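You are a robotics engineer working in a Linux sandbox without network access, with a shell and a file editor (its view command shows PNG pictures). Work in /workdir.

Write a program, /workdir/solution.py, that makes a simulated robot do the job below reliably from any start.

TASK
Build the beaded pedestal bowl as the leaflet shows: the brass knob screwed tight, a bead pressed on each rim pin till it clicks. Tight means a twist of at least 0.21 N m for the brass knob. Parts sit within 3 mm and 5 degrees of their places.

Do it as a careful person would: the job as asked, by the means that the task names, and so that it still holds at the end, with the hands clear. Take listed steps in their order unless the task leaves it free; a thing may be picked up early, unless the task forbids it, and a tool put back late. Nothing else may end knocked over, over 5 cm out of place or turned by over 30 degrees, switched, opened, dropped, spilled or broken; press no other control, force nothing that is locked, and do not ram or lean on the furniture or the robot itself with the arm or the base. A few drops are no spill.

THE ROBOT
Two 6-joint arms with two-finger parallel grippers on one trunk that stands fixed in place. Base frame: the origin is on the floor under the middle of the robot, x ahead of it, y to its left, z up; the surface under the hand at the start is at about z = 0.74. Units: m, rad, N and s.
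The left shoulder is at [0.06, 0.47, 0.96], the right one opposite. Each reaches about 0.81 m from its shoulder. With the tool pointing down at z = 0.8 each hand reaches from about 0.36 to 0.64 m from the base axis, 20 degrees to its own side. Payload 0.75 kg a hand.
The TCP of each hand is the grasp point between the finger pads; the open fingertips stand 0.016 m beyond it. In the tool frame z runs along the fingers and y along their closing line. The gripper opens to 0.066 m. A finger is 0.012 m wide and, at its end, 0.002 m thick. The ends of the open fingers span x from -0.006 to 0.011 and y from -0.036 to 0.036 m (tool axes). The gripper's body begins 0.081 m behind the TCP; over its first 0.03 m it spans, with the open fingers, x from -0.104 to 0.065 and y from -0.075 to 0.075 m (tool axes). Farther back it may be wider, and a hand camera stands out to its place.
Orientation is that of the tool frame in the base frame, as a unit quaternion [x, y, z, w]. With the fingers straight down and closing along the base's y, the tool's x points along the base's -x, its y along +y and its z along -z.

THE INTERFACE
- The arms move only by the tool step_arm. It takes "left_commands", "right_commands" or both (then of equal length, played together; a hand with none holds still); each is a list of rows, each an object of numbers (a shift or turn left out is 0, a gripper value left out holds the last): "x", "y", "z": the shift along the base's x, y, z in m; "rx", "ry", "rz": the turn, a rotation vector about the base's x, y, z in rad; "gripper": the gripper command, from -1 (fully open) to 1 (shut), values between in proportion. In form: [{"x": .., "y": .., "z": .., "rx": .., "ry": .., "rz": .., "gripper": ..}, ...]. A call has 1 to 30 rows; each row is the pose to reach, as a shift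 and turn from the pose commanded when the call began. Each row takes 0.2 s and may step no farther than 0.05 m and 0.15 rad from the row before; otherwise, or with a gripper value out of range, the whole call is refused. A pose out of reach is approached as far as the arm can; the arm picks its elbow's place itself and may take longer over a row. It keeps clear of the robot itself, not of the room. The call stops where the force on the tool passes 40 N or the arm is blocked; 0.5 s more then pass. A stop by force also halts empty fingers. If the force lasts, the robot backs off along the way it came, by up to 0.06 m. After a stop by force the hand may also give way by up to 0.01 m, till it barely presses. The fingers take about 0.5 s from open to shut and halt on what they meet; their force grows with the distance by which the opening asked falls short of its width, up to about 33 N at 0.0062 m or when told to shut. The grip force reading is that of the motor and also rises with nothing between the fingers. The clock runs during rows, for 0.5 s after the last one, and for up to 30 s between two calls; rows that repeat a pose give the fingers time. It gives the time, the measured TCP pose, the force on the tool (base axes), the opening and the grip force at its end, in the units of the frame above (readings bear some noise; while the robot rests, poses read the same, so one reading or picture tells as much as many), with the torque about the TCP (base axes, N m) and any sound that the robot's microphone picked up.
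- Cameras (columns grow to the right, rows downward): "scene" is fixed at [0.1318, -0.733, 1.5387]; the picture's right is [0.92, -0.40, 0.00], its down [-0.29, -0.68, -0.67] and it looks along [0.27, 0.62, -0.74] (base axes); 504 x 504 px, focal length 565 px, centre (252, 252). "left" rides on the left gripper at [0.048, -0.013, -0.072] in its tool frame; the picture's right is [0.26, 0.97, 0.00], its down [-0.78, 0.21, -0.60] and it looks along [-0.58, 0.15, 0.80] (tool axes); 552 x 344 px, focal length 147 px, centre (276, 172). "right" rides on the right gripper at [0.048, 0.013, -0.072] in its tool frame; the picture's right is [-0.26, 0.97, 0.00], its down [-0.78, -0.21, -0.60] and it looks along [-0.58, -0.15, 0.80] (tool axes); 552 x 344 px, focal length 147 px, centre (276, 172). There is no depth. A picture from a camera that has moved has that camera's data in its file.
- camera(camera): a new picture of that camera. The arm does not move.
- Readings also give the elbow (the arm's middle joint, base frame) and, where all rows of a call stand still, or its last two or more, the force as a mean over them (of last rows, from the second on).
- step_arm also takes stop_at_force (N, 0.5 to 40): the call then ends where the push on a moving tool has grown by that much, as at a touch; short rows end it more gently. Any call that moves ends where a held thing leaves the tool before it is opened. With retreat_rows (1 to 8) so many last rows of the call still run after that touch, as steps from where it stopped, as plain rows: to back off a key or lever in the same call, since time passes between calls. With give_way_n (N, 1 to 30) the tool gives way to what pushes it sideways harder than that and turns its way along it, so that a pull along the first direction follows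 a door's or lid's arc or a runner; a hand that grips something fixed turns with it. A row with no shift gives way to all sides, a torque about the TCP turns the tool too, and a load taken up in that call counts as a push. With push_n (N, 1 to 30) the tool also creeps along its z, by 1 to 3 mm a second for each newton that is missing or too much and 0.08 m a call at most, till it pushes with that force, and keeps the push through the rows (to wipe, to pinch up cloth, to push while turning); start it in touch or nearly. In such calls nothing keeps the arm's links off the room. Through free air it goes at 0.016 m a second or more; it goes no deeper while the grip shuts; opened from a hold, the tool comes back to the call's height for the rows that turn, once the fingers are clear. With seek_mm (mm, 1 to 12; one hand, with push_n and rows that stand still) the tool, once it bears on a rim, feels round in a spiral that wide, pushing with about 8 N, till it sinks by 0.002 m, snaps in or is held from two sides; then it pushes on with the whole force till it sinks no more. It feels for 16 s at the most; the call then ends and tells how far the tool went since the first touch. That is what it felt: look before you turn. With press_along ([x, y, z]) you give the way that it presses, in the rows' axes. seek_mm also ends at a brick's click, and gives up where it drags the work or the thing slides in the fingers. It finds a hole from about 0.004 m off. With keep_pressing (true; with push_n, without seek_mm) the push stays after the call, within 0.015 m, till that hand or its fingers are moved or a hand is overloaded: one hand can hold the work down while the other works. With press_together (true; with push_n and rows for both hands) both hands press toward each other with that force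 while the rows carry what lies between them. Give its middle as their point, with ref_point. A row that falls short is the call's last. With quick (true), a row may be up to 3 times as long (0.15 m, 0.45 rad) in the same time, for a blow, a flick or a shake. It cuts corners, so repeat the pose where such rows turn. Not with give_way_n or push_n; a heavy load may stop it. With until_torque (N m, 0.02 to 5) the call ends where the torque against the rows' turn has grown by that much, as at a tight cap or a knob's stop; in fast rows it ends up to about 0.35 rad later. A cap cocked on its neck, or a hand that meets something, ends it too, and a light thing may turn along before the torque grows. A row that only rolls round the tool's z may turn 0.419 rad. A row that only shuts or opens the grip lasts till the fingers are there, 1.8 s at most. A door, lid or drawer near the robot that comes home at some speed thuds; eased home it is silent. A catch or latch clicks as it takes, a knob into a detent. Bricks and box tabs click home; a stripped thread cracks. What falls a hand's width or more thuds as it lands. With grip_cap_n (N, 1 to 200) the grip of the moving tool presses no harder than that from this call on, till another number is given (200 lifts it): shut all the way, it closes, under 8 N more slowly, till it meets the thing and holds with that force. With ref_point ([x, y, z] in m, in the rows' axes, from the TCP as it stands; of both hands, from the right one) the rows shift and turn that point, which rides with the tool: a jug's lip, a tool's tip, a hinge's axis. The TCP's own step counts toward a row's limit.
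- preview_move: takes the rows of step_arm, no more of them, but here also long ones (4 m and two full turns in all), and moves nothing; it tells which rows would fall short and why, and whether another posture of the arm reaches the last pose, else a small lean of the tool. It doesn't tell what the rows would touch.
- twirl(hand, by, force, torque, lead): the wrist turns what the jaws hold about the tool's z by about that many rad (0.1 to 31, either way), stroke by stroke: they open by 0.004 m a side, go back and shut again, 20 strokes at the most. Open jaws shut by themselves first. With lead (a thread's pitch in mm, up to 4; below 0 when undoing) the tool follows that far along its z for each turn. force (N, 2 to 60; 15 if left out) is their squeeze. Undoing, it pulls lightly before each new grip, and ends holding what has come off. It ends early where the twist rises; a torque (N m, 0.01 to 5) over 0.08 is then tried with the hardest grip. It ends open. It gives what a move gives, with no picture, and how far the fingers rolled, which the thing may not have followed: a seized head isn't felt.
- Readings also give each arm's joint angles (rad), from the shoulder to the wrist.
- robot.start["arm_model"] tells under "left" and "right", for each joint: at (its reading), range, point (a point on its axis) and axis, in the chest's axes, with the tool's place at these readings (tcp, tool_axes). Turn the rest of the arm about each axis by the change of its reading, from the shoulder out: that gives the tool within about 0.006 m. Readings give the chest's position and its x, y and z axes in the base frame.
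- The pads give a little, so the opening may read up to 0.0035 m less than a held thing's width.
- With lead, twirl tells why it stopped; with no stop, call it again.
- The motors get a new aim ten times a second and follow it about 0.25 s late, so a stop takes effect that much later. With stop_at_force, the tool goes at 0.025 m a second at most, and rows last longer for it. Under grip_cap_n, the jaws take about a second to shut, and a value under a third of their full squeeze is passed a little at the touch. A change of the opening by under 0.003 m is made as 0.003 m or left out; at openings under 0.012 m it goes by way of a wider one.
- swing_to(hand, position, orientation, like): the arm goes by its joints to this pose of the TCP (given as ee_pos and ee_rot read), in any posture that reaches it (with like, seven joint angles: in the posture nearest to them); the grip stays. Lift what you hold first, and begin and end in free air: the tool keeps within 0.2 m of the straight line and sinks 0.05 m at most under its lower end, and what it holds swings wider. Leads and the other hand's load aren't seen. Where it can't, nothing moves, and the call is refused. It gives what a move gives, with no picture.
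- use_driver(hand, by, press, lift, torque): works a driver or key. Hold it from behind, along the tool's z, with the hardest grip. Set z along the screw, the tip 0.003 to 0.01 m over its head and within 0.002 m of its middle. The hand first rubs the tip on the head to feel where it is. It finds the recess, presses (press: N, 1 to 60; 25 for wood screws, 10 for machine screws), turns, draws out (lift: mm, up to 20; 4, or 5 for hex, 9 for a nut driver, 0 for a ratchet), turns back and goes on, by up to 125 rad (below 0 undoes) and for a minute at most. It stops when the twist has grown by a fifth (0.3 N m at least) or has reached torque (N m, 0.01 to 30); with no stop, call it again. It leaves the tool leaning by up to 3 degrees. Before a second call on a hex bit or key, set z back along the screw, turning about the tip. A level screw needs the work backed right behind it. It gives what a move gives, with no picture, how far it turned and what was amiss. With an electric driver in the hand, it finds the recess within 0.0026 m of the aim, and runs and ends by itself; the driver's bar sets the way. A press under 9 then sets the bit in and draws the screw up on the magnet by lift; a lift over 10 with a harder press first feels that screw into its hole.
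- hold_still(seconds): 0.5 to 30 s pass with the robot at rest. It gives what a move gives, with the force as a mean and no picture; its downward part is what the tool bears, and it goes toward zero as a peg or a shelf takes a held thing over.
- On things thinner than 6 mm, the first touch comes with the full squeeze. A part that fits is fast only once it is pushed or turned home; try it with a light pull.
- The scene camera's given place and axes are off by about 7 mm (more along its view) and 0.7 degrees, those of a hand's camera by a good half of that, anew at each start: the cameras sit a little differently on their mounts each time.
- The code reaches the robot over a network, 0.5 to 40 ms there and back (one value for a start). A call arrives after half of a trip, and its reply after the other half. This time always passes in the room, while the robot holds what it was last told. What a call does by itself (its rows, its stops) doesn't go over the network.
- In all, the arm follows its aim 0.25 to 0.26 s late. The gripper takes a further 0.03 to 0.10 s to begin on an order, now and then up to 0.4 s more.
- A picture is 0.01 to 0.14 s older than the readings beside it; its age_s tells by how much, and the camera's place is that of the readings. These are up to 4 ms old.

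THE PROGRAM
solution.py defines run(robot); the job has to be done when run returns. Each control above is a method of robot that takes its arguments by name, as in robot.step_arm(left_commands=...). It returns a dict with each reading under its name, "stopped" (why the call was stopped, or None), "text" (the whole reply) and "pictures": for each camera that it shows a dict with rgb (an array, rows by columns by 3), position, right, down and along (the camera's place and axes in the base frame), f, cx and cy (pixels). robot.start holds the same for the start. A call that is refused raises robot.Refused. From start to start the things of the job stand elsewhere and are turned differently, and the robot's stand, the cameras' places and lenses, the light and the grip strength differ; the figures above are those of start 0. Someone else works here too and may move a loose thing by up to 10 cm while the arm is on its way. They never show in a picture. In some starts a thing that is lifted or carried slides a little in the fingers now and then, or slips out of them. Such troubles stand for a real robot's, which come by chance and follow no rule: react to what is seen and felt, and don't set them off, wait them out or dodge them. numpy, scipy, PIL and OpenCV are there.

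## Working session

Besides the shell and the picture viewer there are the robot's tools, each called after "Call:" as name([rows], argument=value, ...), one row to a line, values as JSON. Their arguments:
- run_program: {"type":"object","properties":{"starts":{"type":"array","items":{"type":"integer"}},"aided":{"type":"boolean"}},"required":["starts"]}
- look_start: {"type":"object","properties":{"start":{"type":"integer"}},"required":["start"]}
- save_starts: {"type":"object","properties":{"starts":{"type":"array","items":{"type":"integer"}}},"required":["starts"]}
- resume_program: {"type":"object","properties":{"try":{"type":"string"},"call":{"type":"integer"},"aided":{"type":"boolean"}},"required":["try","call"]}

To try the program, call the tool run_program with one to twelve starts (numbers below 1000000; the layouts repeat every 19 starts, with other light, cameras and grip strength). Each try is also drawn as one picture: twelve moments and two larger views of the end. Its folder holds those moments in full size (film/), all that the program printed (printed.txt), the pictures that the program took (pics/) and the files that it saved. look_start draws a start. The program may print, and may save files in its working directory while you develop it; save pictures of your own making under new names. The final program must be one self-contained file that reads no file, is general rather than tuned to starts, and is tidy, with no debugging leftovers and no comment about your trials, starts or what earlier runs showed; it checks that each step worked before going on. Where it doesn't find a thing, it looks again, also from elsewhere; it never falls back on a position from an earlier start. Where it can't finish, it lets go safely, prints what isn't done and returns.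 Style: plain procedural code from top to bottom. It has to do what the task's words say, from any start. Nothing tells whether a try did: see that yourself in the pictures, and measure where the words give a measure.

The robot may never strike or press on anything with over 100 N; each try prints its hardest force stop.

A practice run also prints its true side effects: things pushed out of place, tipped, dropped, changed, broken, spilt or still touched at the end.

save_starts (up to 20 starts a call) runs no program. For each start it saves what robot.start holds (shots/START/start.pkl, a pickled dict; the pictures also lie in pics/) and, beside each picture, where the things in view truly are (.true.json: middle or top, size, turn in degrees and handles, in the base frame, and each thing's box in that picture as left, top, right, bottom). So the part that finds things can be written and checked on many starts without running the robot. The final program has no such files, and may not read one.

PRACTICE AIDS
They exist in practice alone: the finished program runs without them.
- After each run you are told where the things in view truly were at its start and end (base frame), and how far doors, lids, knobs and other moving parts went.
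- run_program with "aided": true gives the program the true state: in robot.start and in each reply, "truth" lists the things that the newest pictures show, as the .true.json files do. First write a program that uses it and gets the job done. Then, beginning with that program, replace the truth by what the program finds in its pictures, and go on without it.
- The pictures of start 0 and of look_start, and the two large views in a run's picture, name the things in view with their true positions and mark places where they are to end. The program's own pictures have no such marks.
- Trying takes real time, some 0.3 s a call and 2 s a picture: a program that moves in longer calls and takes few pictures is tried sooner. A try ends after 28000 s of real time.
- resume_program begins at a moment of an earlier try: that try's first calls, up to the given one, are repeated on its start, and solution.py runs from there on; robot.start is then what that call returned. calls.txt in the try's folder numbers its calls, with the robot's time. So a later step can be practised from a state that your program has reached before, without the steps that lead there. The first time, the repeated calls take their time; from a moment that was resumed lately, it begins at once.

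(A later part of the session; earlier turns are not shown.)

```bash
cd /workdir && cat dev/p1_core.py
```

```text
"""Build the beaded pedestal bowl with the right arm.

All places are in the frame of the cutting mat (origin in the middle of its top). The mat's 20 mm grid gives the
true pose of the hand camera in every picture; the arm's joint offsets are fitted to these poses as they come in.
"""
from types import SimpleNamespace

import cv2
import numpy as np
from scipy.spatial.transform import Rotation

PITCH = 0.02
MAT_HALF = np.array([0.16, 0.36])
JOINTS = [0, 1, 3, 4, 5, 6]
FINE = [1, 3, 4]
PLAY = np.array([0.0017, 0.012, 0.008, 0.0025, 0.003, 0.0015])   # lag of each joint behind its aim from friction
SAG = np.array([0.0, -0.015, -0.006, 0.0, 0.0, 0.0])
STIFFNESS = np.array([240.0, 240.0, 240.0, 100.0, 100.0, 100.0])
OPENING, WRIST = 0.066, 0.2
UP = np.array([0.0, 0.0, 1.0])

S = SimpleNamespace()


class Trouble(Exception):
    """A step that cannot be finished."""


# ---------------------------------------------------------------- geometry

def turn(w):
    return cv2.Rodrigues(np.asarray(w, float))[0]


def turn_of(R):
    return Rotation.from_matrix(R).as_rotvec()


def nearest_rotation(M):
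    U, _, V = np.linalg.svd(M)
    return U @ V


def gap(p, R, p0, R0):
    return np.r_[p - p0, turn_of(R @ R0.T)]


def length(v):
    return float(np.linalg.norm(v))


def at_height(p, z):
    return np.array([p[0], p[1], z])


def attitude(yaw, pitch=0.0, roll=0.0):
    """Tool axes: fingers down, leaning by pitch toward the heading yaw, the camera on the near side."""
    return turn([0, 0, yaw]) @ turn([0, -pitch, 0]) @ turn([roll, 0, 0]) @ np.diag([-1.0, 1.0, -1.0])


def least_turn(a, b):
    """The smallest turn, as a vector, that takes the direction a to b."""
    axis = np.cross(a, b)
    return axis * np.arctan2(length(axis), a @ b) / max(length(axis), 1e-9)


def wrap(angle):
    return (angle + np.pi) % (2 * np.pi) - np.pi


def lean_and_yaw(R):
    lean = least_turn(-UP, R[:, 2])
    x = turn(-lean) @ R[:, 0]
    return lean, np.arctan2(-x[1], -x[0])


def heading(p):
    """Direction from the shoulder to a place."""
    shoulder = S.theta[:3] + turn(S.theta[3:6]) @ (S.arm.point[1] - S.origin)
    return float(np.arctan2(p[1] - shoulder[1], p[0] - shoulder[0]))


# ---------------------------------------------------------------- the mat's grid

def rays(pic, uv):
    uv = np.asarray(uv, float)
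    return np.concatenate([(uv - [pic['cx'], pic['cy']]) / pic['f'], np.ones(uv.shape[:-1] + (1,))], -1)


def green_mask(rgb):
    soft = cv2.GaussianBlur(rgb.astype(np.float32), (0, 0), 1.5)
    r, g, b = soft[..., 0], soft[..., 1], soft[..., 2]
    return (g - r > 0.05 * g) & (g > 50) & (g > 0.92 * b)


def grid_points(pic):
    """Rays through the middles of thin bright lines on the mat, and the lines' normals in the picture."""
    green = cv2.erode(green_mask(pic['rgb']).astype(np.uint8), np.ones((5, 5), np.uint8)) > 0
    g = cv2.GaussianBlur(np.log(pic['rgb'].astype(np.float32) @ np.float32([1, 0.5, 0.5]) + 20), (0, 0), 1.0)
    gx, gy = cv2.Sobel(g, -1, 1, 0, ksize=1) / 2, cv2.Sobel(g, -1, 0, 1, ksize=1) / 2
    xx, yy, xy = cv2.Sobel(g, -1, 2, 0, ksize=1), cv2.Sobel(g, -1, 0, 2, ksize=1), cv2.Sobel(g, -1, 1, 1, ksize=3) / 4
    angle = 0.5 * np.arctan2(-2 * cv2.GaussianBlur(xy, (0, 0), 1.2), cv2.GaussianBlur(yy - xx, (0, 0), 1.2))
    nx, ny = np.cos(angle), np.sin(angle)
    across = xx * nx * nx + 2 * xy * nx * ny + yy * ny * ny
    t = -(gx * nx + gy * ny) / np.minimum(across, -1e-6)
    ok = green & (across < -0.007) & (np.maximum(abs(t * nx), abs(t * ny)) <= 0.52)
    ok &= abs(xx + yy - across) < -0.5 * across
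    v, u = np.nonzero(ok)
    return rays(pic, np.c_[u + 0.5 + (t * nx)[ok], v + 0.5 + (t * ny)[ok]]), np.c_[nx[ok], ny[ok]]


def grid_terms(ray, normal, f, c, R):
    """Where line points meet the mat, which way their line runs, and how that changes with the camera's pose."""
    d = ray @ R.T
    down = np.maximum(-d[:, 2], 1e-3)
    a, b, h = d[:, 0] / down, d[:, 1] / down, c[2]
    gx = (R[0, :2] + a[:, None] * R[2, :2]) * (h / down / f)[:, None]
    gy = (R[1, :2] + b[:, None] * R[2, :2]) * (h / down / f)[:, None]
    sx, sy = np.hypot(*gx.T), np.hypot(*gy.T)
    ax, ay = abs((gx * normal).sum(1)) / sx, abs((gy * normal).sum(1)) / sy
    on_y = ay > ax
    one, zero = np.ones_like(a), np.zeros_like(a)
    J = np.where(on_y[:, None], np.c_[zero, one, b, h * (1 + b * b), -h * a * b, h * a],
                 np.c_[one, zero, a, h * a * b, -h * (1 + a * a), -h * b])
    per_pixel = np.where(on_y, sy, sx)
    usable = (np.maximum(ax, ay) > 0.95) & (per_pixel < 0.0045) & (down > 0.15)
    return c[:2] + h * np.c_[a, b], on_y, J, np.hypot(0.25 * per_pixel, 0.0003), usable


def grid_fit(ray, normal, f, c0, R0, seed, spread):
    """Fit the camera's pose to the grid, from a patch round the seed outward."""
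    c, R = c0.copy(), R0.copy()
    hit, on_y, J, sigma, usable = grid_terms(ray, normal, f, c, R)
    far = np.hypot(*(hit - hit[seed]).T)
    for k in (0, 1):
        near = usable & (far < 0.03) & (on_y == k)
        c[k] -= np.angle(np.exp(2j * np.pi * hit[near, k] / PITCH).sum()) * PITCH / (2 * np.pi)
    prior = 1 / np.array([0.02, 0.02, spread[0], spread[1], spread[1], spread[1]]) ** 2
    for reach, soft in ((0.03, 8), (0.03, 4), (0.045, 4), (0.065, 4), (0.1, 4), (0.15, 4), (0.25, 4), (1, 4), (1, 3), (1, 3), (1, 3)):
        hit, on_y, J, sigma, usable = grid_terms(ray, normal, f, c, R)
        value = np.where(on_y, hit[:, 1], hit[:, 0])
        miss = value - PITCH * np.round(value / PITCH)
        w = (usable & (far < reach)) / (1 + (miss / (soft * sigma)) ** 2) ** 2 / sigma ** 2 / 10
        H = (J * w[:, None]).T @ J + np.diag(prior)
        step = -np.linalg.solve(H, J.T @ (w * miss) + prior * gap(c, R, c0, R0))
        c, R = c + step[:3], turn(step[3:]) @ R
    return SimpleNamespace(c=c, R=R, H=H, good=int((usable & (abs(miss) < 2.5 * sigma)).sum()), all=int(usable.sum()))


def grid_pose(pic, c0, R0, spread):
    """The camera's pose over the mat, up to whole cells of the grid; None where too little of it shows."""
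    ray, normal = grid_points(pic)
    hit, on_y, _, _, usable = grid_terms(ray, normal, pic['f'], c0, R0)
    index = np.nonzero(usable)[0]
    if len(index) < 150:
        return None
    seeds = index[np.linspace(0, len(index) - 1, 60).astype(int)]
    near = (np.linalg.norm(hit[seeds, None] - hit[None], axis=2) < 0.03) & usable
    merit = np.minimum((near & on_y).sum(1), (near & ~on_y).sum(1))
    best = None
    for seed in seeds[np.argsort(-merit)][[0, 4, 8, 14, 20, 28]]:
        fit = grid_fit(ray, normal, pic['f'], c0, R0, seed, spread)
        if best is None or fit.good > best.good:
            best = fit
        if best.good > 0.85 * best.all:
            break
    return best if best.good > 0.65 * best.all else None


def cell_votes(pic, c, R, shifts):
    """How well the mat's outline fits the green area, for shifts of the camera by whole cells."""
    green = green_mask(pic['rgb'])[2::4, 2::4]
    soft = cv2.GaussianBlur(pic['rgb'].astype(np.float32), (0, 0), 1.5)[2::4, 2::4]
    wood = (soft[..., 0] > 0.99 * soft[..., 1]) & (soft[..., 0] > 1.05 * soft[..., 2]) & (soft[..., 0] > 90)
    v, u = np.mgrid[2:pic['rgb'].shape[0]:4, 2:pic['rgb'].shape[1]:4]
    d = rays(pic, np.stack([u, v], -1) + 0.5) @ R.T
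    ok = d[..., 2] < -0.2 * np.linalg.norm(d, axis=-1)
    hit = c[:2] + c[2] * d[ok][:, :2] / -d[ok][:, 2:]
    inside = abs(hit[None] + PITCH * shifts[:, None, None]) < MAT_HALF
    return (inside[..., 0] * (green[ok] * 1.0 - wood[ok])) @ inside[..., 1].T


# ---------------------------------------------------------------- the arm's model

def read_arm_model(start):
    model, chest = start['arm_model']['right'], np.array(start['chest position'])
    axis = np.array(model['axis'])[JOINTS]
    return SimpleNamespace(at=np.array(model['at'])[JOINTS], point=np.array(model['point'])[JOINTS] + chest,
                           axis=axis / np.linalg.norm(axis, axis=1)[:, None], tcp=np.array(model['tcp']) + chest,
                           R=nearest_rotation(np.array(model['tool_axes']).T))


def read_pose(reply, hand='right'):
    return np.array(reply[hand + '_ee_pos']), Rotation.from_quat(reply[hand + '_ee_rot']).as_matrix()


def nominal_tool(q):
    """Pose and Jacobian of the tool in the base frame, as the robot reckons them."""
    R, t, points, axes = np.eye(3), np.zeros(3), [], []
    for p, a, dq in zip(S.arm.point, S.arm.axis, q - S.arm.at):
        points.append(R @ p + t)
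        axes.append(R @ a)
        Rj = turn(a * dq)
        t, R = R @ (p - Rj @ p) + t, R @ Rj
    tcp, axes = R @ S.arm.tcp + t, np.array(axes)
    return tcp, R @ S.arm.R, np.r_[np.cross(axes, tcp - np.array(points)).T, axes.T]


def fitted_tool(q):
    """The same in the mat's frame. S.theta: the mat's pose, the joints' offsets, the camera's seat."""
    p, R, J = nominal_tool(q + S.theta[6:12])
    B = turn(S.theta[3:6])
    return B @ (p - S.origin) + S.theta[:3], B @ R, np.r_[B @ J[:3], B @ J[3:]]


def true_tool(q):
    """The fitted pose with the bend that the last picture showed."""
    p, R, J = fitted_tool(q)
    return p + S.bend[:3], turn(S.bend[3:]) @ R, J


def camera_on(p, R):
    return p + R @ (S.seat[0] + S.theta[12:15]), R @ turn(S.theta[15:18]) @ S.seat[1]


def joints_for(model, p, R, q):
    for _ in range(25):
        p0, R0, J = model(q)
        miss = gap(p, R, p0, R0)
        if length(miss) < 2e-5:
            break
        q = q + np.clip(np.linalg.solve(J.T @ J + 1e-6 * np.eye(6), J.T @ miss), -0.2, 0.2)
    return q


def calibrate():
    """Fit S.theta to the camera poses seen with an unloaded hand."""
    prior = 1 / np.r_[0.04, 0.04, 0.002, 0.002, 0.002, 0.08, [0.06] * 6, [0.004] * 3, [0.008] * 3] ** 2
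    for _ in range(3):
        H, g = np.diag(prior), -prior * S.theta
        for q, fix, weight in S.fixes:
            p, R, J = fitted_tool(q)
            c, Rc = camera_on(p, R)
            A = np.zeros((6, 18))
            A[:, :6] = np.eye(6)
            A[:3, 3:6] = np.cross(np.eye(3), c - S.theta[:3]).T
            A[:, 6:12] = J
            A[:3, 6:12] += np.cross(J[3:].T, c - p).T
            A[:3, 12:15] = A[3:, 15:18] = R
            miss = gap(fix.c, fix.R, c, Rc)
            W = weight / (1 + miss @ weight @ miss / 30)
            H, g = H + A.T @ W @ A, g + A.T @ W @ miss
        S.theta = S.theta + np.linalg.solve(H, g)


def look(learn=False):
    """A picture from the right hand with the camera's true pose (c, R); it also corrects the tool's pose."""
    pic = S.robot.camera(camera='right')['pictures']['right']
    p, R, _ = fitted_tool(S.q)
    c0, R0 = camera_on(*true_tool(S.q)[:2])
    fix = grid_pose(pic, c0, R0, (0.008, 0.08) if len(S.fixes) < 6 else (0.003, 0.02))
    if fix is not None:
        fix.c[:2] -= PITCH * np.round((fix.c - c0)[:2] / PITCH)
        if learn:
            slack = np.diag(np.array([0.0003] * 3 + [0.001] * 3) ** 2)
            S.fixes.append((S.q, fix, np.linalg.inv(np.linalg.inv(fix.H) + slack)))
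            calibrate()
            p, R, _ = fitted_tool(S.q)
        c, Rc = camera_on(p, R)
        trust = np.diag(1 / np.array([0.001] * 3 + [0.003] * 3) ** 2) * (0.1 if S.loaded else 1.0)
        off = np.linalg.solve(fix.H + trust, fix.H @ gap(fix.c, fix.R, c, Rc))
        S.bend = np.r_[off[:3] + np.cross(off[3:], p - c), off[3:]]
    S.p, S.R, _ = true_tool(S.q)
    view = SimpleNamespace(rgb=pic['rgb'], f=pic['f'], cx=pic['cx'], cy=pic['cy'], fix=fix, tool=(S.p, S.R), width=S.width)
    view.c, view.R = camera_on(S.p, S.R)
    return prepare(view)


# ---------------------------------------------------------------- moving

def note(reply):
    """Take in the readings of a call; the pose reading is finer than that of the joints."""
    S.reply, S.width = reply, reply['right_gripper_width']
    q = np.array(reply['right_joint angles'])[JOINTS]
    p, R, J = nominal_tool(q)
    w = np.array([1e4] * 3 + [1.2e3] * 3)
    S.q = q + np.linalg.lstsq(np.r_[J * w[:, None], 3e3 * np.eye(6)], np.r_[gap(*read_pose(reply), p, R) * w, np.zeros(6)], rcond=None)[0]
    S.p, S.R, _ = true_tool(S.q)


def as_row(shift, gripper=None):
    row = dict(zip(('x', 'y', 'z', 'rx', 'ry', 'rz'), map(float, shift)))
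    if gripper is not None:
        row['gripper'] = float(gripper)
    return row


def play(aims, gripper=None, **options):
    """Send joint aims as rows of the tool's pose."""
    p0, R0, _ = nominal_tool(S.aim)
    steps, last = [], S.aim
    for aim in aims:
        step = gap(*nominal_tool(aim)[:2], *nominal_tool(last)[:2])
        parts = int(max(length(step[:3]) / 0.045, length(step[3:]) / 0.135, abs(aim[5] - last[5]) / 0.135)) + 1
        steps += [last + (aim - last) * (i + 1) / parts for i in range(parts)]
        last = aim
    for first in range(0, len(steps), 30):
        rows = [as_row(gap(*nominal_tool(aim)[:2], p0, R0), gripper) for aim in steps[first:first + 30]]
        note(S.robot.step_arm(right_commands=rows, **options))
        S.aim = steps[first:first + 30][-1]
        p0, R0, _ = nominal_tool(S.aim)
        if S.reply['stopped']:
            S.aim, S.exact = S.q + S.sag, False
            break


def joints_along(p0, R0, q, p, R, step):
    """Joint angles along a straight line; the wrist rolls the way round that its range allows."""
    (lean0, yaw0), (lean, yaw) = lean_and_yaw(R0), lean_and_yaw(R)
    roll = wrap(yaw - yaw0)
    end = q[5] - roll + wrap(heading(p - WRIST * R[:, 2]) - heading(p0 - WRIST * R0[:, 2]))
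    roll += end - wrap(end)
    n = int(max(length(p - p0) / step, (length(lean - lean0) + abs(roll)) / (4 * step))) + 1
    path = []
    for share in np.arange(1, n + 1) / n:
        q = joints_for(true_tool, p0 + share * (p - p0), turn(lean0 + share * (lean - lean0)) @ attitude(yaw0 + share * roll), q)
        path.append(q)
    return path


def droop(q):
    """The part of the joints' sag that comes from the hand's weight."""
    return 6.5 * nominal_tool(q)[2][2] / STIFFNESS


def move(*poses, step=0.03, gripper=None, free=True, **options):
    """Go through the poses in straight lines, each joint's aim led by its friction and sag."""
    path = [S.q]
    for last, pose in zip(((S.p, S.R),) + poses, poses):
        path += joints_along(*last, path[-1], *pose, step)
    lead, aims = S.aim - S.q - S.sag, []
    for before, after in zip(path, path[1:]):
        lead = np.where(abs(after - before) > 0.0005, PLAY * np.sign(after - before), lead)
        aims.append(after + S.sag + droop(after) - droop(S.q) + lead)
    q0, S.sag = S.q, S.sag + droop(path[-1]) - droop(S.q)
    play(aims, gripper, **options)
    if free and not S.reply['stopped']:
        moved = abs(S.q - q0)
        S.sag = S.sag + np.clip(moved / 0.04, 0.1, 0.8) * (path[-1] - S.q) * (abs(path[-1] - q0) > 0.0005)


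def fine_step(point, target):
    """Turns of the shoulder and the two wrist hinges that bring a point of the tool frame to a target."""
    J, arm = true_tool(S.q)[2], S.R @ point
    step = np.zeros(6)
    step[FINE] = np.linalg.solve((J[:3] + np.cross(J[3:].T, arm).T)[:, FINE], target - S.p - arm)
    return step


def shoulder_aim(step):
    """The aim that turns the shoulder alone by a step; where it turns back it has its friction to cross first."""
    aim, way = S.aim.copy(), np.sign(step)
    aim[1] = S.q[1] + S.sag[1] + step + way * max(way * (S.aim - S.q - S.sag)[1], PLAY[1])
    return aim


def settle(target, point=np.zeros(3), within=0.0005, slack=0.0015):
    """Bring a point of the tool over a target by the wrist, which a dying shake frees from its friction."""
    for _ in range(7):
        step = fine_step(point, target)
        lift = abs(step[1]) > 2 * slack
        if not lift and length(step[3:5]) * WRIST < within:
            return
        aim, wanted = shoulder_aim(step[1]) if lift else S.aim.copy(), S.q + step
        aim[3:5] = (wanted + S.sag)[3:5]
        play([aim + np.r_[0, 0, 0, shake, shake, 0] for shake in (0.015, -0.012, 0.009, -0.006, 0.003, 0.0)])
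        S.sag = S.sag + (wanted - S.q) * [0, 0, 0, 0.5, 0.5, 0]


def sink(step, **options):
    """Lower the tool slowly by the shoulder alone."""
    aim, rows = shoulder_aim(step), int(step / 0.004) + 1
    play([aim - np.r_[0, step * (rows - 1 - i) / rows, 0, 0, 0, 0] for i in range(rows)], **options)


def lead_for(force):
    """How far the joints' aims must lie ahead for the tool to push with this force."""
    bend = true_tool(S.q)[2][:3].T @ force / STIFFNESS
    return bend + np.clip(bend, -PLAY / 2, PLAY / 2)


def jaws(width):
    return float(np.clip(1 - 2 * width / OPENING, -1, 1))


def set_jaws(width, **options):
    """Open or shut to a width; 0 grips."""
    note(S.robot.step_arm(right_commands=[as_row(np.zeros(6), jaws(width))], **options))


def begin(robot):
    S.robot, S.arm = robot, read_arm_model(robot.start)
    S.origin, S.theta, S.bend, S.sag = np.array([0.4, -0.15, 0.745]), np.zeros(18), np.zeros(6), SAG
    S.fixes, S.loaded = [], False
    pic = robot.start['pictures']['right']
    p, R = read_pose(robot.start)
    S.seat = R.T @ (pic['position'] - p), nearest_rotation(R.T @ np.array([pic['right'], pic['down'], pic['along']]).T)
    note(robot.start)


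def swing(p, R):
    """Go to a pose by the joints; from then on the pose that the robot aims at is known exactly."""
    S.aim, S.exact = joints_for(true_tool, p, R, S.q) + S.sag, True
    p, R, _ = nominal_tool(S.aim)
    note(S.robot.swing_to(hand='right', position=p.tolist(), orientation=Rotation.from_matrix(R).as_quat().tolist(),
                          like=np.insert(S.aim, 2, 0.0).tolist()))


def park_left_arm():
    p, _ = read_pose(S.reply, 'left')
    way = np.array([0.33, 0.45, 1.03]) - p
    n = int(length(way) / 0.04) + 1
    note(S.robot.step_arm(left_commands=[as_row(np.r_[way * i / n, 0, 0, 0]) for i in range(1, n + 1)]))


def find_mat():
    """Find which cell of the grid the camera is over, by the mat's outline."""
    shifts = np.arange(-6, 7)
    for x, y, z, yaw, pitch in ((-0.02, -0.2, 0.25, 0.2, -0.2), (0.0, -0.1, 0.27, 0.6, -0.2), (-0.04, -0.28, 0.22, 0.0, -0.1)):
        swing(np.array([x, y, z]), attitude(yaw, pitch))
        pic = S.robot.camera(camera='right')['pictures']['right']
        c0, R0 = camera_on(S.p, S.R)
        fix = grid_pose(pic, c0, R0, (0.008, 0.08))
        if fix is None:
            continue
        votes = cell_votes(pic, fix.c, fix.R, shifts)
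        i, j = np.unravel_index(votes.argmax(), votes.shape)
        if votes[i, j] - np.sort(votes.ravel())[-2] >= 10:
            fix.c[:2] += PITCH * shifts[[i, j]]
            S.fixes.append((S.q, fix, np.diag(1 / np.array([0.001] * 3 + [0.003] * 3) ** 2)))
            calibrate()
            S.p, S.R, _ = true_tool(S.q)
            return
    raise Trouble('the mat was not found')


def survey():
    """Look over the mat from many sides; this also calibrates the arm."""
    views = []
    for x, y, z, yaw, pitch, roll in ((0.0, -0.22, 0.16, -30, -10, 0), (0.02, -0.22, 0.13, 60, 0, 0), (-0.04, -0.2, 0.12, 20, 22, 0),
                                      (-0.05, -0.1, 0.15, 110, -5, 0), (-0.05, -0.05, 0.16, 40, -20, 0), (-0.06, 0.05, 0.16, 0, 0, 20),
                                      (-0.04, 0.12, 0.17, 60, 10, -15), (0.0, 0.17, 0.18, 55, 20, 0), (0.06, 0.03, 0.2, 100, 0, 0),
                                      (0.08, 0.0, 0.19, -20, 0, 0), (0.02, -0.03, 0.18, 40, 10, 0)):
        move((np.array([x, y, z]), attitude(*np.radians([yaw, pitch, roll]))))
        views.append(look(learn=True))
    return views
```

```bash
cd /workdir && cat dev/p2_vision.py dev/p3_plan.py
```

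```text
# ---------------------------------------------------------------- seeing the parts

def revolve(profile, n=96):
    a = np.arange(n) * 2 * np.pi / n
    return np.concatenate([np.c_[r * np.cos(a), r * np.sin(a), np.full(n, z)] for r, z in profile])


def ball_profile(r, half_axis, half_height):
    z = half_axis * np.sin(np.linspace(-1, 1, 21) * np.arcsin(half_height / half_axis))
    return np.c_[r * np.sqrt(1 - (z / half_axis) ** 2), z + half_height]


def shape(name, profile, blobs, solids, rings=(), **more):
    """A turned part; its frame is in the middle of its underside.

    profile: (radius, height) of its hull; blobs: ellipsoids (radius, half height, height) like its outline;
    solids: cylinders (radius, from, to) that contain it; rings: further edges (radius, height, darker inside).
    """
    profile = np.array(profile, float)
    return SimpleNamespace(name=name, skin=revolve(profile), blobs=blobs, solids=solids, rings=rings,
                           radius=profile[:, 0].max(), height=profile[:, 1].max(), **more)


PLINTH = shape('plinth', [(0.06, 0.001), (0.06, 0.0175)], [(0.06, 0.001, 0.0175), (0.06, 0.001, 0.001)],
               [(0.06, 0.0, 0.018), (0.004, 0.018, 0.111)])
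FOOT = shape('foot', [(0.049, 0.0), (0.049, 0.002), (0.022, 0.052)], [(0.049, 0.001, 0.001), (0.022, 0.001, 0.052)],
             [(0.049, 0.0, 0.008), (0.042, 0.0, 0.017), (0.033, 0.0, 0.028), (0.026, 0.0, 0.052)], [(0.0037, 0.052, False)],
             hold=0.045, pad=(0.002, 0.0, 0.011), width=0.045, pitches=(0, 15, -15, 30, -30), hole=0.049, seat=0.018)
COLLAR = shape('collar', ball_profile(0.02, 0.0135, 0.013), [(0.02, 0.0135, 0.013)], [(0.02, 0.0, 0.026)], [(0.0037, 0.0255, True)],
               hold=0.013, pad=(0.002, 0.0, 0.008), width=0.0378, pitches=(0, 15, -15, 30, -30), hole=0.0, seat=0.07)
DISH = shape('dish', [(0.0852, 0.0522), (0.084, 0.0565)], [(0.085, 0.002, 0.054), (0.0735, 0.001, 0.056)],
             [(0.052, 0.0, 0.015), (0.068, 0.015, 0.035), (0.078, 0.035, 0.05), (0.086, 0.05, 0.072)],
             [(0.0735, 0.0558, False), (0.0035, 0.0055, False)], width=0.0066, hole=0.0, seat=0.096)
KNOB = shape('knob', [(0.014, 0.0), (0.014, 0.015), (0.012, 0.0175), (0.007, 0.0195), (0.001, 0.02)], [(0.0145, 0.0145, 0.009)],
             [(0.014, 0.0, 0.02)], hold=0.011, pad=(0.002, 0.0, 0.01), width=0.0268, pitches=(0,), hole=0.0, seat=0.1)
BEAD = shape('bead', ball_profile(0.011, 0.011, 0.01), [(0.011, 0.011, 0.01)], [(0.011, 0.0, 0.02)], [(0.0027, 0.019, True)],
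             hold=0.01, pad=(0.003, 0.0, 0.0105), width=0.0205, pitches=(-18, 18, -30, 30))
ROD_TOP, RACK_TOP = 0.111, 0.01
PIN_RING, PIN_FOOT, PIN_TOP, PIN_RADIUS = 0.07925, 0.056, 0.071, 0.0024
PIN_ANGLES = np.arange(12) * np.pi / 6
FINGER = np.array([(x, y, z) for z, x0, x1, y1 in ((0.017, -0.003, 0.009, 0.003), (-0.03, -0.012, 0.021, 0.026),
                                                    (-0.05, -0.016, 0.028, 0.042), (-0.066, -0.03, 0.03, 0.042),
                                                    (-0.08, -0.06, 0.025, 0.042))
                   for x in (x0, x1) for y in (0.0, y1)])


def project(view, points):
    q = (points - view.c) @ view.R
    return view.f * q[..., :2] / np.maximum(q[..., 2:], 1e-4) + [view.cx, view.cy]


def sample(image, uv):
    uv = np.clip(uv - 0.5, -50, 5000).astype(np.float32)
    return cv2.remap(image, uv[..., 0], uv[..., 1], cv2.INTER_LINEAR)


def blot(mask, view, points, margin):
    hull = cv2.convexHull(np.clip(project(view, points), -3000, 3000).astype(np.float32)).round().astype(np.int32)
    cv2.fillConvexPoly(mask, hull, 0)
    cv2.polylines(mask, [hull], True, 0, 2 * margin + 1)


def prepare(view):
    """Add the picture as numbers, and where it is clear of the fingers."""
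    view.image = view.rgb.astype(np.float32)
    view.clear = np.zeros(view.rgb.shape[:2], np.float32)
    view.clear[2:-2, 2:-2] = 1
    for side in (-1, 1):
        blot(view.clear, view, view.tool[0] + ((FINGER + [0, view.width / 2, 0]) * [1, side, 1]) @ view.tool[1].T, 1)
    return view


def outline(view, part, p, R):
    """Points on the part's silhouette and rings, their outward normals in the picture, and their kind."""
    skin = p + part.skin @ R.T
    uv = project(view, skin)
    a = np.arange(72) * np.pi / 36
    normal = np.c_[np.cos(a), np.sin(a)]
    index = (uv @ normal.T).argmax(0)
    keep = np.unique(index, return_index=True)[1]
    points, normals, kinds = [skin[index[keep]]], [normal[keep]], [np.zeros(len(keep), int)]
    for r, z, dark in part.rings:
        ring = p + revolve([(r, z)], 60 if r > 0.01 else 16) @ R.T
        uv = project(view, ring)
        along = np.roll(uv, 1, 0) - np.roll(uv, -1, 0)
        n = np.c_[along[:, 1], -along[:, 0]] / np.maximum(np.hypot(*along.T), 1e-6)[:, None]
        points.append(ring)
        normals.append(n * np.sign(((uv - uv.mean(0)) * n).sum()))
        kinds.append(np.full(len(ring), 2 if dark else 1))
    return np.concatenate(points), np.concatenate(normals), np.concatenate(kinds)


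def peak(score):
    """Place (in samples, between them) and height of each row's maximum."""
    k = np.clip(score.argmax(1), 1, score.shape[1] - 2)
    a, b, c = (score[np.arange(len(k)), k + i] for i in (-1, 0, 1))
    return k + np.clip(0.5 * (a - c) / np.minimum(a - 2 * b + c, -1e-6), -1, 1), np.where((b >= a) & (b >= c), b, 0)


def edge_offsets(view, uv, normal, kind, reach):
    """How far along its normal the picture's edge lies from each point, and how plain it is (0 to 1)."""
    t = np.arange(-reach - 1, reach + 1.01, 0.5)
    line = uv[:, None] + t[None, :, None] * normal[:, None]
    side = np.c_[-normal[:, 1], normal[:, 0]][:, None] * 0.6
    colour = (sample(view.image, line - side) + sample(view.image, line + side)) / 2
    rise = colour[:, 4:] - colour[:, :-4]
    bright = rise.mean(2)
    strength = abs(bright) + 1.5 * np.linalg.norm(rise - bright[..., None], axis=2)
    strength = np.where(kind[:, None] == 2, np.maximum(bright, 0), strength)
    place, height = peak(strength * (1 - 0.3 * (t[2:-2] / reach) ** 2))
    offset = t[2] + 0.5 * place
    seen = sample(view.clear, uv[:, None] + (offset[:, None] + [-1.5, 1.5])[..., None] * normal[:, None]).min(1) > 0.99
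    return offset, np.clip((height - 5) / 20, 0, 1), seen


def pin_points(p, R, z):
    return p + np.c_[PIN_RING * np.cos(PIN_ANGLES), PIN_RING * np.sin(PIN_ANGLES), np.full(12, z)] @ R.T


def pin_offsets(view, p, R, reach, skip):
    """The same for the sides of the pins, as yellow stripes on the dark dish."""
    base, top = pin_points(p, R, PIN_FOOT), pin_points(p, R, PIN_TOP)
    out = []
    for k in range(12):
        a, b = project(view, np.array([base[k], top[k]]))
        if k in skip or (base[k] - view.c) @ view.R[:, 2] < 0.02:
            continue
        middle = (base[k] + top[k]) / 2
        n = np.array([b[1] - a[1], a[0] - b[0]]) / max(length(b - a), 1e-6)
        across = np.cross(R[:, 2], middle - view.c)
        half = abs((project(view, middle + PIN_RADIUS * across / max(length(across), 1e-9)) - project(view, middle)) @ n)
        t = np.arange(-reach, reach + 0.01, 0.5)
        for share in (0.15, 0.5, 0.85):
            point = base[k] + share * (top[k] - base[k])
            line = project(view, point) + (t[None] + (half * np.array([-0.6, 0, 0.6, -1, 1]) + [0, 0, 0, -2, 2])[:, None])[..., None] * n
            colour = sample(view.image, line)
            yellow = (colour[..., 0] + colour[..., 1] - 2 * colour[..., 2]) / (colour.sum(2) + 60)
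            place, height = peak((yellow[:3].mean(0) - yellow[3:].max(0))[None])
            seen = sample(view.clear, line).min() > 0.99
            out.append((point, n, t[0] + 0.5 * place[0], np.clip((height[0] - 0.04) / 0.12, 0, 1), seen))
    return [np.array(column) for column in zip(*out)]


def fit_part(views, part, p0, R0, spread, axes=np.eye(3), reaches=(6, 4, 3, 2, 2), skip=()):
    """Fit a part's pose to pictures. spread: how far off its place (3, along the axes) and turn (3) may be."""
    p, R, swell = p0.copy(), R0.copy(), 0.0
    prior = np.diag(1 / np.r_[spread, 0.4] ** 2)
    prior[:3, :3] = axes @ prior[:3, :3] @ axes.T
    for reach in reaches:
        rows, misses, weights, kinds = [], [], [], []
        for view in views:
            points, normal, kind = outline(view, part, p, R)
            offset, quality, seen = edge_offsets(view, project(view, points), normal, kind, reach)
            found = [points, normal, offset, quality, seen, kind]
            pins = pin_offsets(view, p, R, reach, skip) if part is DISH else []
            if pins:
                found = [np.concatenate(pair) for pair in zip(found, pins + [np.full(len(pins[0]), 3)])]
            seen = found[4] & ((found[0] - view.c) @ view.R[:, 2] > 0.02)
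            points, normal, offset, quality, _, kind = (column[seen] for column in found)
            q = (points - view.c) @ view.R
            pull = np.c_[normal, -(normal * q[:, :2]).sum(1) / q[:, 2]] * (view.f / q[:, 2:]) @ view.R.T
            rows.append(np.c_[pull, np.cross(points - p, pull), kind == 0])
            misses.append(offset - swell * (kind == 0))
            weights.append(quality)
            kinds.append(kind)
        J, miss, quality, kind = (np.concatenate(column) for column in (rows, misses, weights, kinds))
        step = np.zeros(7)
        for soft in (reach, reach / 2, max(reach / 4, 0.7), max(reach / 4, 0.7)):
            w = quality / (1 + ((miss - J @ step) / soft) ** 2) ** 2 / 0.7 ** 2
            H = (J * w[:, None]).T @ J + prior
            step = np.linalg.solve(H, J.T @ (w * miss) - prior @ np.r_[gap(p, R, p0, R0), swell])
        p, R, swell = p + step[:3], turn(step[3:6]) @ R, swell + step[6]
    agree = (abs(miss - J @ step) < 0.9) & (quality > 0.25)
    share = [agree[kind == k].mean() if (kind == k).sum() >= 6 else np.nan for k in range(4)]
    return SimpleNamespace(p=p, R=R, swell=swell, outline=share[0], ring=np.fmax(share[1], share[2]), pins=share[3],
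                           count=int(agree.sum()), doubt=np.sqrt(np.diag(np.linalg.inv(H))))


def edge_field(view):
    """The picture's edges as vectors of twice their direction, of length up to 1; the grid's lines are left out."""
    if not hasattr(view, 'edges'):
        plain = np.log(cv2.morphologyEx(view.rgb, cv2.MORPH_OPEN, np.ones((3, 3), np.uint8)).astype(np.float32) + 25)
        bright = plain.mean(2, keepdims=True)
        soft = cv2.GaussianBlur(np.concatenate([bright, 2.5 * (plain - bright)], 2), (0, 0), 1.4)
        gx, gy = cv2.Sobel(soft, -1, 1, 0) / 8, cv2.Sobel(soft, -1, 0, 1) / 8
        scale = view.clear / ((gx * gx + gy * gy).sum(2) + 0.02 ** 2)
        view.edges = np.dstack([(gx * gx - gy * gy).sum(2) * scale, 2 * (gx * gy).sum(2) * scale, view.clear])
    return view.edges


def blob_votes(view, centres, radius, half):
    """For ellipsoids at these places: how well edges follow their outlines, and what share of them is in sight."""
    size = np.float32([radius, radius, half])
    eye = (view.c - centres).astype(np.float32) / size
    far = np.linalg.norm(eye, axis=1, keepdims=True).clip(1.01)
    side = np.cross(UP.astype(np.float32), eye + np.float32(1e-5))
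    side /= np.linalg.norm(side, axis=1, keepdims=True)
    rim = np.sqrt(1 - 1 / far ** 2)
    frame = np.stack([side * rim, np.cross(eye / far, side) * rim, eye / far ** 2 - eye], 1) * size @ view.R.astype(np.float32)
    a = np.arange(24) * np.pi / 12
    x, y, z = (frame[..., i] @ np.float32([np.cos(a), np.sin(a), np.ones(24)]) for i in range(3))
    u, v = (np.float32(view.f) * w / np.maximum(z, 1e-3) for w in (x, y))
    du, dv = np.roll(u, 1, 1) - np.roll(u, -1, 1), np.roll(v, 1, 1) - np.roll(v, -1, 1)
    edge = sample(edge_field(view), np.stack([u + np.float32(view.cx), v + np.float32(view.cy)], -1))
    span = du * du + dv * dv + 1e-6
    seen = edge[..., 2] * (z > 0.03) * np.clip(np.sqrt(span) / 4, 0, 1)
    return ((edge[..., 0] * (dv * dv - du * du) - 2 * edge[..., 1] * du * dv) / span * seen).mean(1), seen.mean(1)


def likely_places(views, part, middle, half, z, most):
    """The places in a rectangle where the part's outline shows best in the pictures."""
    step = 0.003
    x, y = (np.arange(m - h, m + h + step, step) for m, h in zip(middle, half))
    places = np.stack(np.meshgrid(x, y, [z], indexing='ij'), -1).reshape(-1, 3)
    votes, seen = np.zeros(len(places)), np.zeros(len(places))
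    for view in views:
        for radius, half_height, height in part.blobs:
            for first in range(0, len(places), 20000):
                rows = slice(first, first + 20000)
                more = blob_votes(view, places[rows] + height * UP, radius, half_height)
                votes[rows], seen[rows] = votes[rows] + more[0], seen[rows] + more[1]
    score, out = votes / (seen + 0.7 * len(part.blobs)), []
    for _ in range(most):
        best = score.argmax()
        out.append((places[best], score[best]))
        score[np.linalg.norm(places - places[best], axis=1) < max(part.radius, 0.012)] = -1
    return out


# ---------------------------------------------------------------- planning

def lattice(x, y, z, step=0.015):
    return np.stack(np.meshgrid(*(np.linspace(a, b, int((b - a) / step) + 2) for a, b in (x, y, z))), -1).reshape(-1, 3)


HAND = np.concatenate([lattice((-0.022, 0.022), (-0.075, 0.075), (-0.107, -0.081)), lattice((0.03, 0.065), (-0.005, 0.035), (-0.1, -0.068)),
                       lattice((-0.13, -0.04), (-0.038, 0.038), (-0.152, -0.103)), lattice((-0.04, 0.04), (-0.04, 0.04), (-0.24, -0.107), 0.025)])
JAW = np.concatenate([lattice((x - half, x + half), (0.0, thick), (z, z))[::2] for z, x, half, thick in (
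    (0.016, 0.003, 0.0055, 0.003), (0.008, 0.003, 0.007, 0.005), (0.0, 0.002, 0.009, 0.009), (-0.01, 0.001, 0.012, 0.013), (-0.02, 0.0, 0.015, 0.018),
    (-0.035, 0.0, 0.021, 0.025), (-0.052, 0.0, 0.027, 0.031), (-0.066, 0.0, 0.025, 0.031))])


def thing(part, p, R=np.eye(3)):
    S.things.append(SimpleNamespace(part=part, p=p, R=R, placed=False))
    return S.things[-1]


def clearance(poses, width, but=()):
    """The least distance of the hand from the things on the table, over some poses."""
    hand = np.concatenate([HAND] + [(JAW + [0, width / 2, 0]) * [1, side, 1] for side in (-1, 1)])
    x, y, r, low, high = np.array([(*t.p[:2], r, t.p[2] + low, t.p[2] + high) for t in S.things if not any(t is b for b in but)
                                   for r, low, high in t.part.solids]).T
    least = 1.0
    for p, R in poses:
        px, py, pz = (p + hand @ R.T).T[..., None]
        least = min(least, np.maximum(np.hypot(px - x, py - y) - r, np.maximum(pz - high, low - pz)).min())
    return least


def strain(p, R):
    """How awkward a pose is for the arm: 0 at ease, 1 and more out of reach."""
    toward = heading(p - WRIST * R[:, 2])
    q = joints_for(true_tool, p, R, np.array([toward, 0.3, 1.5, 0.0, 1.2, wrap(toward - lean_and_yaw(R)[1])]))
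    if length(gap(p, R, *true_tool(q)[:2])) > 0.001:
        return 2.0
    return max(0.0, (q[1] - 0.9) / 0.27, (1.0 - q[2]) / 0.65, (q[2] - 2.3) / 0.5, (abs(q[3]) - 0.5) / 0.8,
               (0.7 - q[4]) / 0.45, (q[4] - 1.8) / 0.3, (abs(wrap(q[5])) - 2.6) / 0.35)


def backed(p, R, z):
    """The pose drawn back along the fingers to a height."""
    return p + R[:, 2] * max(z - p[2], 0.0) / R[2, 2], R


def safe_height():
    """Where the TCP passes over everything, with what it holds."""
    top = max(t.p[2] + high for t in S.things if t is not S.carried for _, _, high in t.part.solids)
    return top + 0.02 + (max(S.p[2] - held()[0][2], 0.016) if S.carried else 0.016)


def travel(p, R, opening=None):
    """Draw back, cross above everything and come in along the fingers. The jaws change only once the hand is clear."""
    z = safe_height()
    if S.p[2] < z - 0.005:
        move(backed(S.p, S.R, z))
    if not S.exact:
        swing(S.p + 0.01 * UP, S.R)
    move(backed(p, R, z), (p, R), gripper=None if opening is None else jaws(opening))


def held():
    """The pose of what the hand holds."""
    return S.p + S.R @ S.held[0], S.R @ S.held[1]


def tool_for(p, R, height=0.0):
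    """The tool's pose, near the attitude R, that sets the held part upright with that height of its axis at p."""
    R = turn(least_turn(R @ S.held[1][:, 2], UP)) @ R
    return p - height * UP - R @ S.held[0], R


def opening_for(part):
    return 0.03 if part is DISH else min(part.width + 0.016, OPENING)


def grip_pose(item, R):
    """The TCP's place for a grip with this attitude."""
    if item.part is DISH:
        inward = at_height(R[:, 2], 0.0) / length(R[:2, 2])
        return item.p - 0.0785 * inward + 0.055 * UP + 0.012 * R[:, 2]
    return item.p + item.part.hold * item.R[:, 2] - R @ item.part.pad


def grip_choices(item):
    """Attitudes for a grip, each with its cost. The dish is taken by its wall, between two pins."""
    part, toward = item.part, heading(item.p)
    if part is DISH:
        sides = PIN_ANGLES + np.pi / 12 + np.arctan2(item.R[1, 0], item.R[0, 0])
        return [(attitude(side - hand * np.pi / 2, 0.0, hand * np.radians(33)), abs(wrap(side - toward)) + 0.2 * (hand < 0))
                for side in sides for hand in (1, -1) if abs(wrap(side - toward)) < 1.7]
    liked = {'bead': -2.4, 'knob': 2.4}.get(part.name, 0.0)
    return [(attitude(toward + off, np.radians(pitch)), 0.2 * abs(off - liked) + 0.6 * rank)
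            for rank, pitch in enumerate(part.pitches) for off in np.radians(np.arange(-165, 166, 15))]


def plan_grip(item):
    """The best attitude that is within reach and clear of the other things, or None."""
    part, best, least = item.part, None, np.inf
    for R, cost in sorted(grip_choices(item), key=lambda choice: choice[1]):
        if cost > least:
            break
        p = grip_pose(item, R)
        effort = strain(p, R)
        if part in (FOOT, COLLAR, DISH):
            effort = max(effort, strain(p - item.p + at_height(S.plinth.p, ROD_TOP + 0.01), R))
        room = clearance([backed(p, R, p[2] + up) for up in np.arange(0, 0.17, 0.02)], opening_for(part), [item])
        cost += effort + 60 * max(0.015 - room, 0.0)
        if effort < 1 and room > 0.002 and cost < least:
            best, least = R, cost
    return best
```

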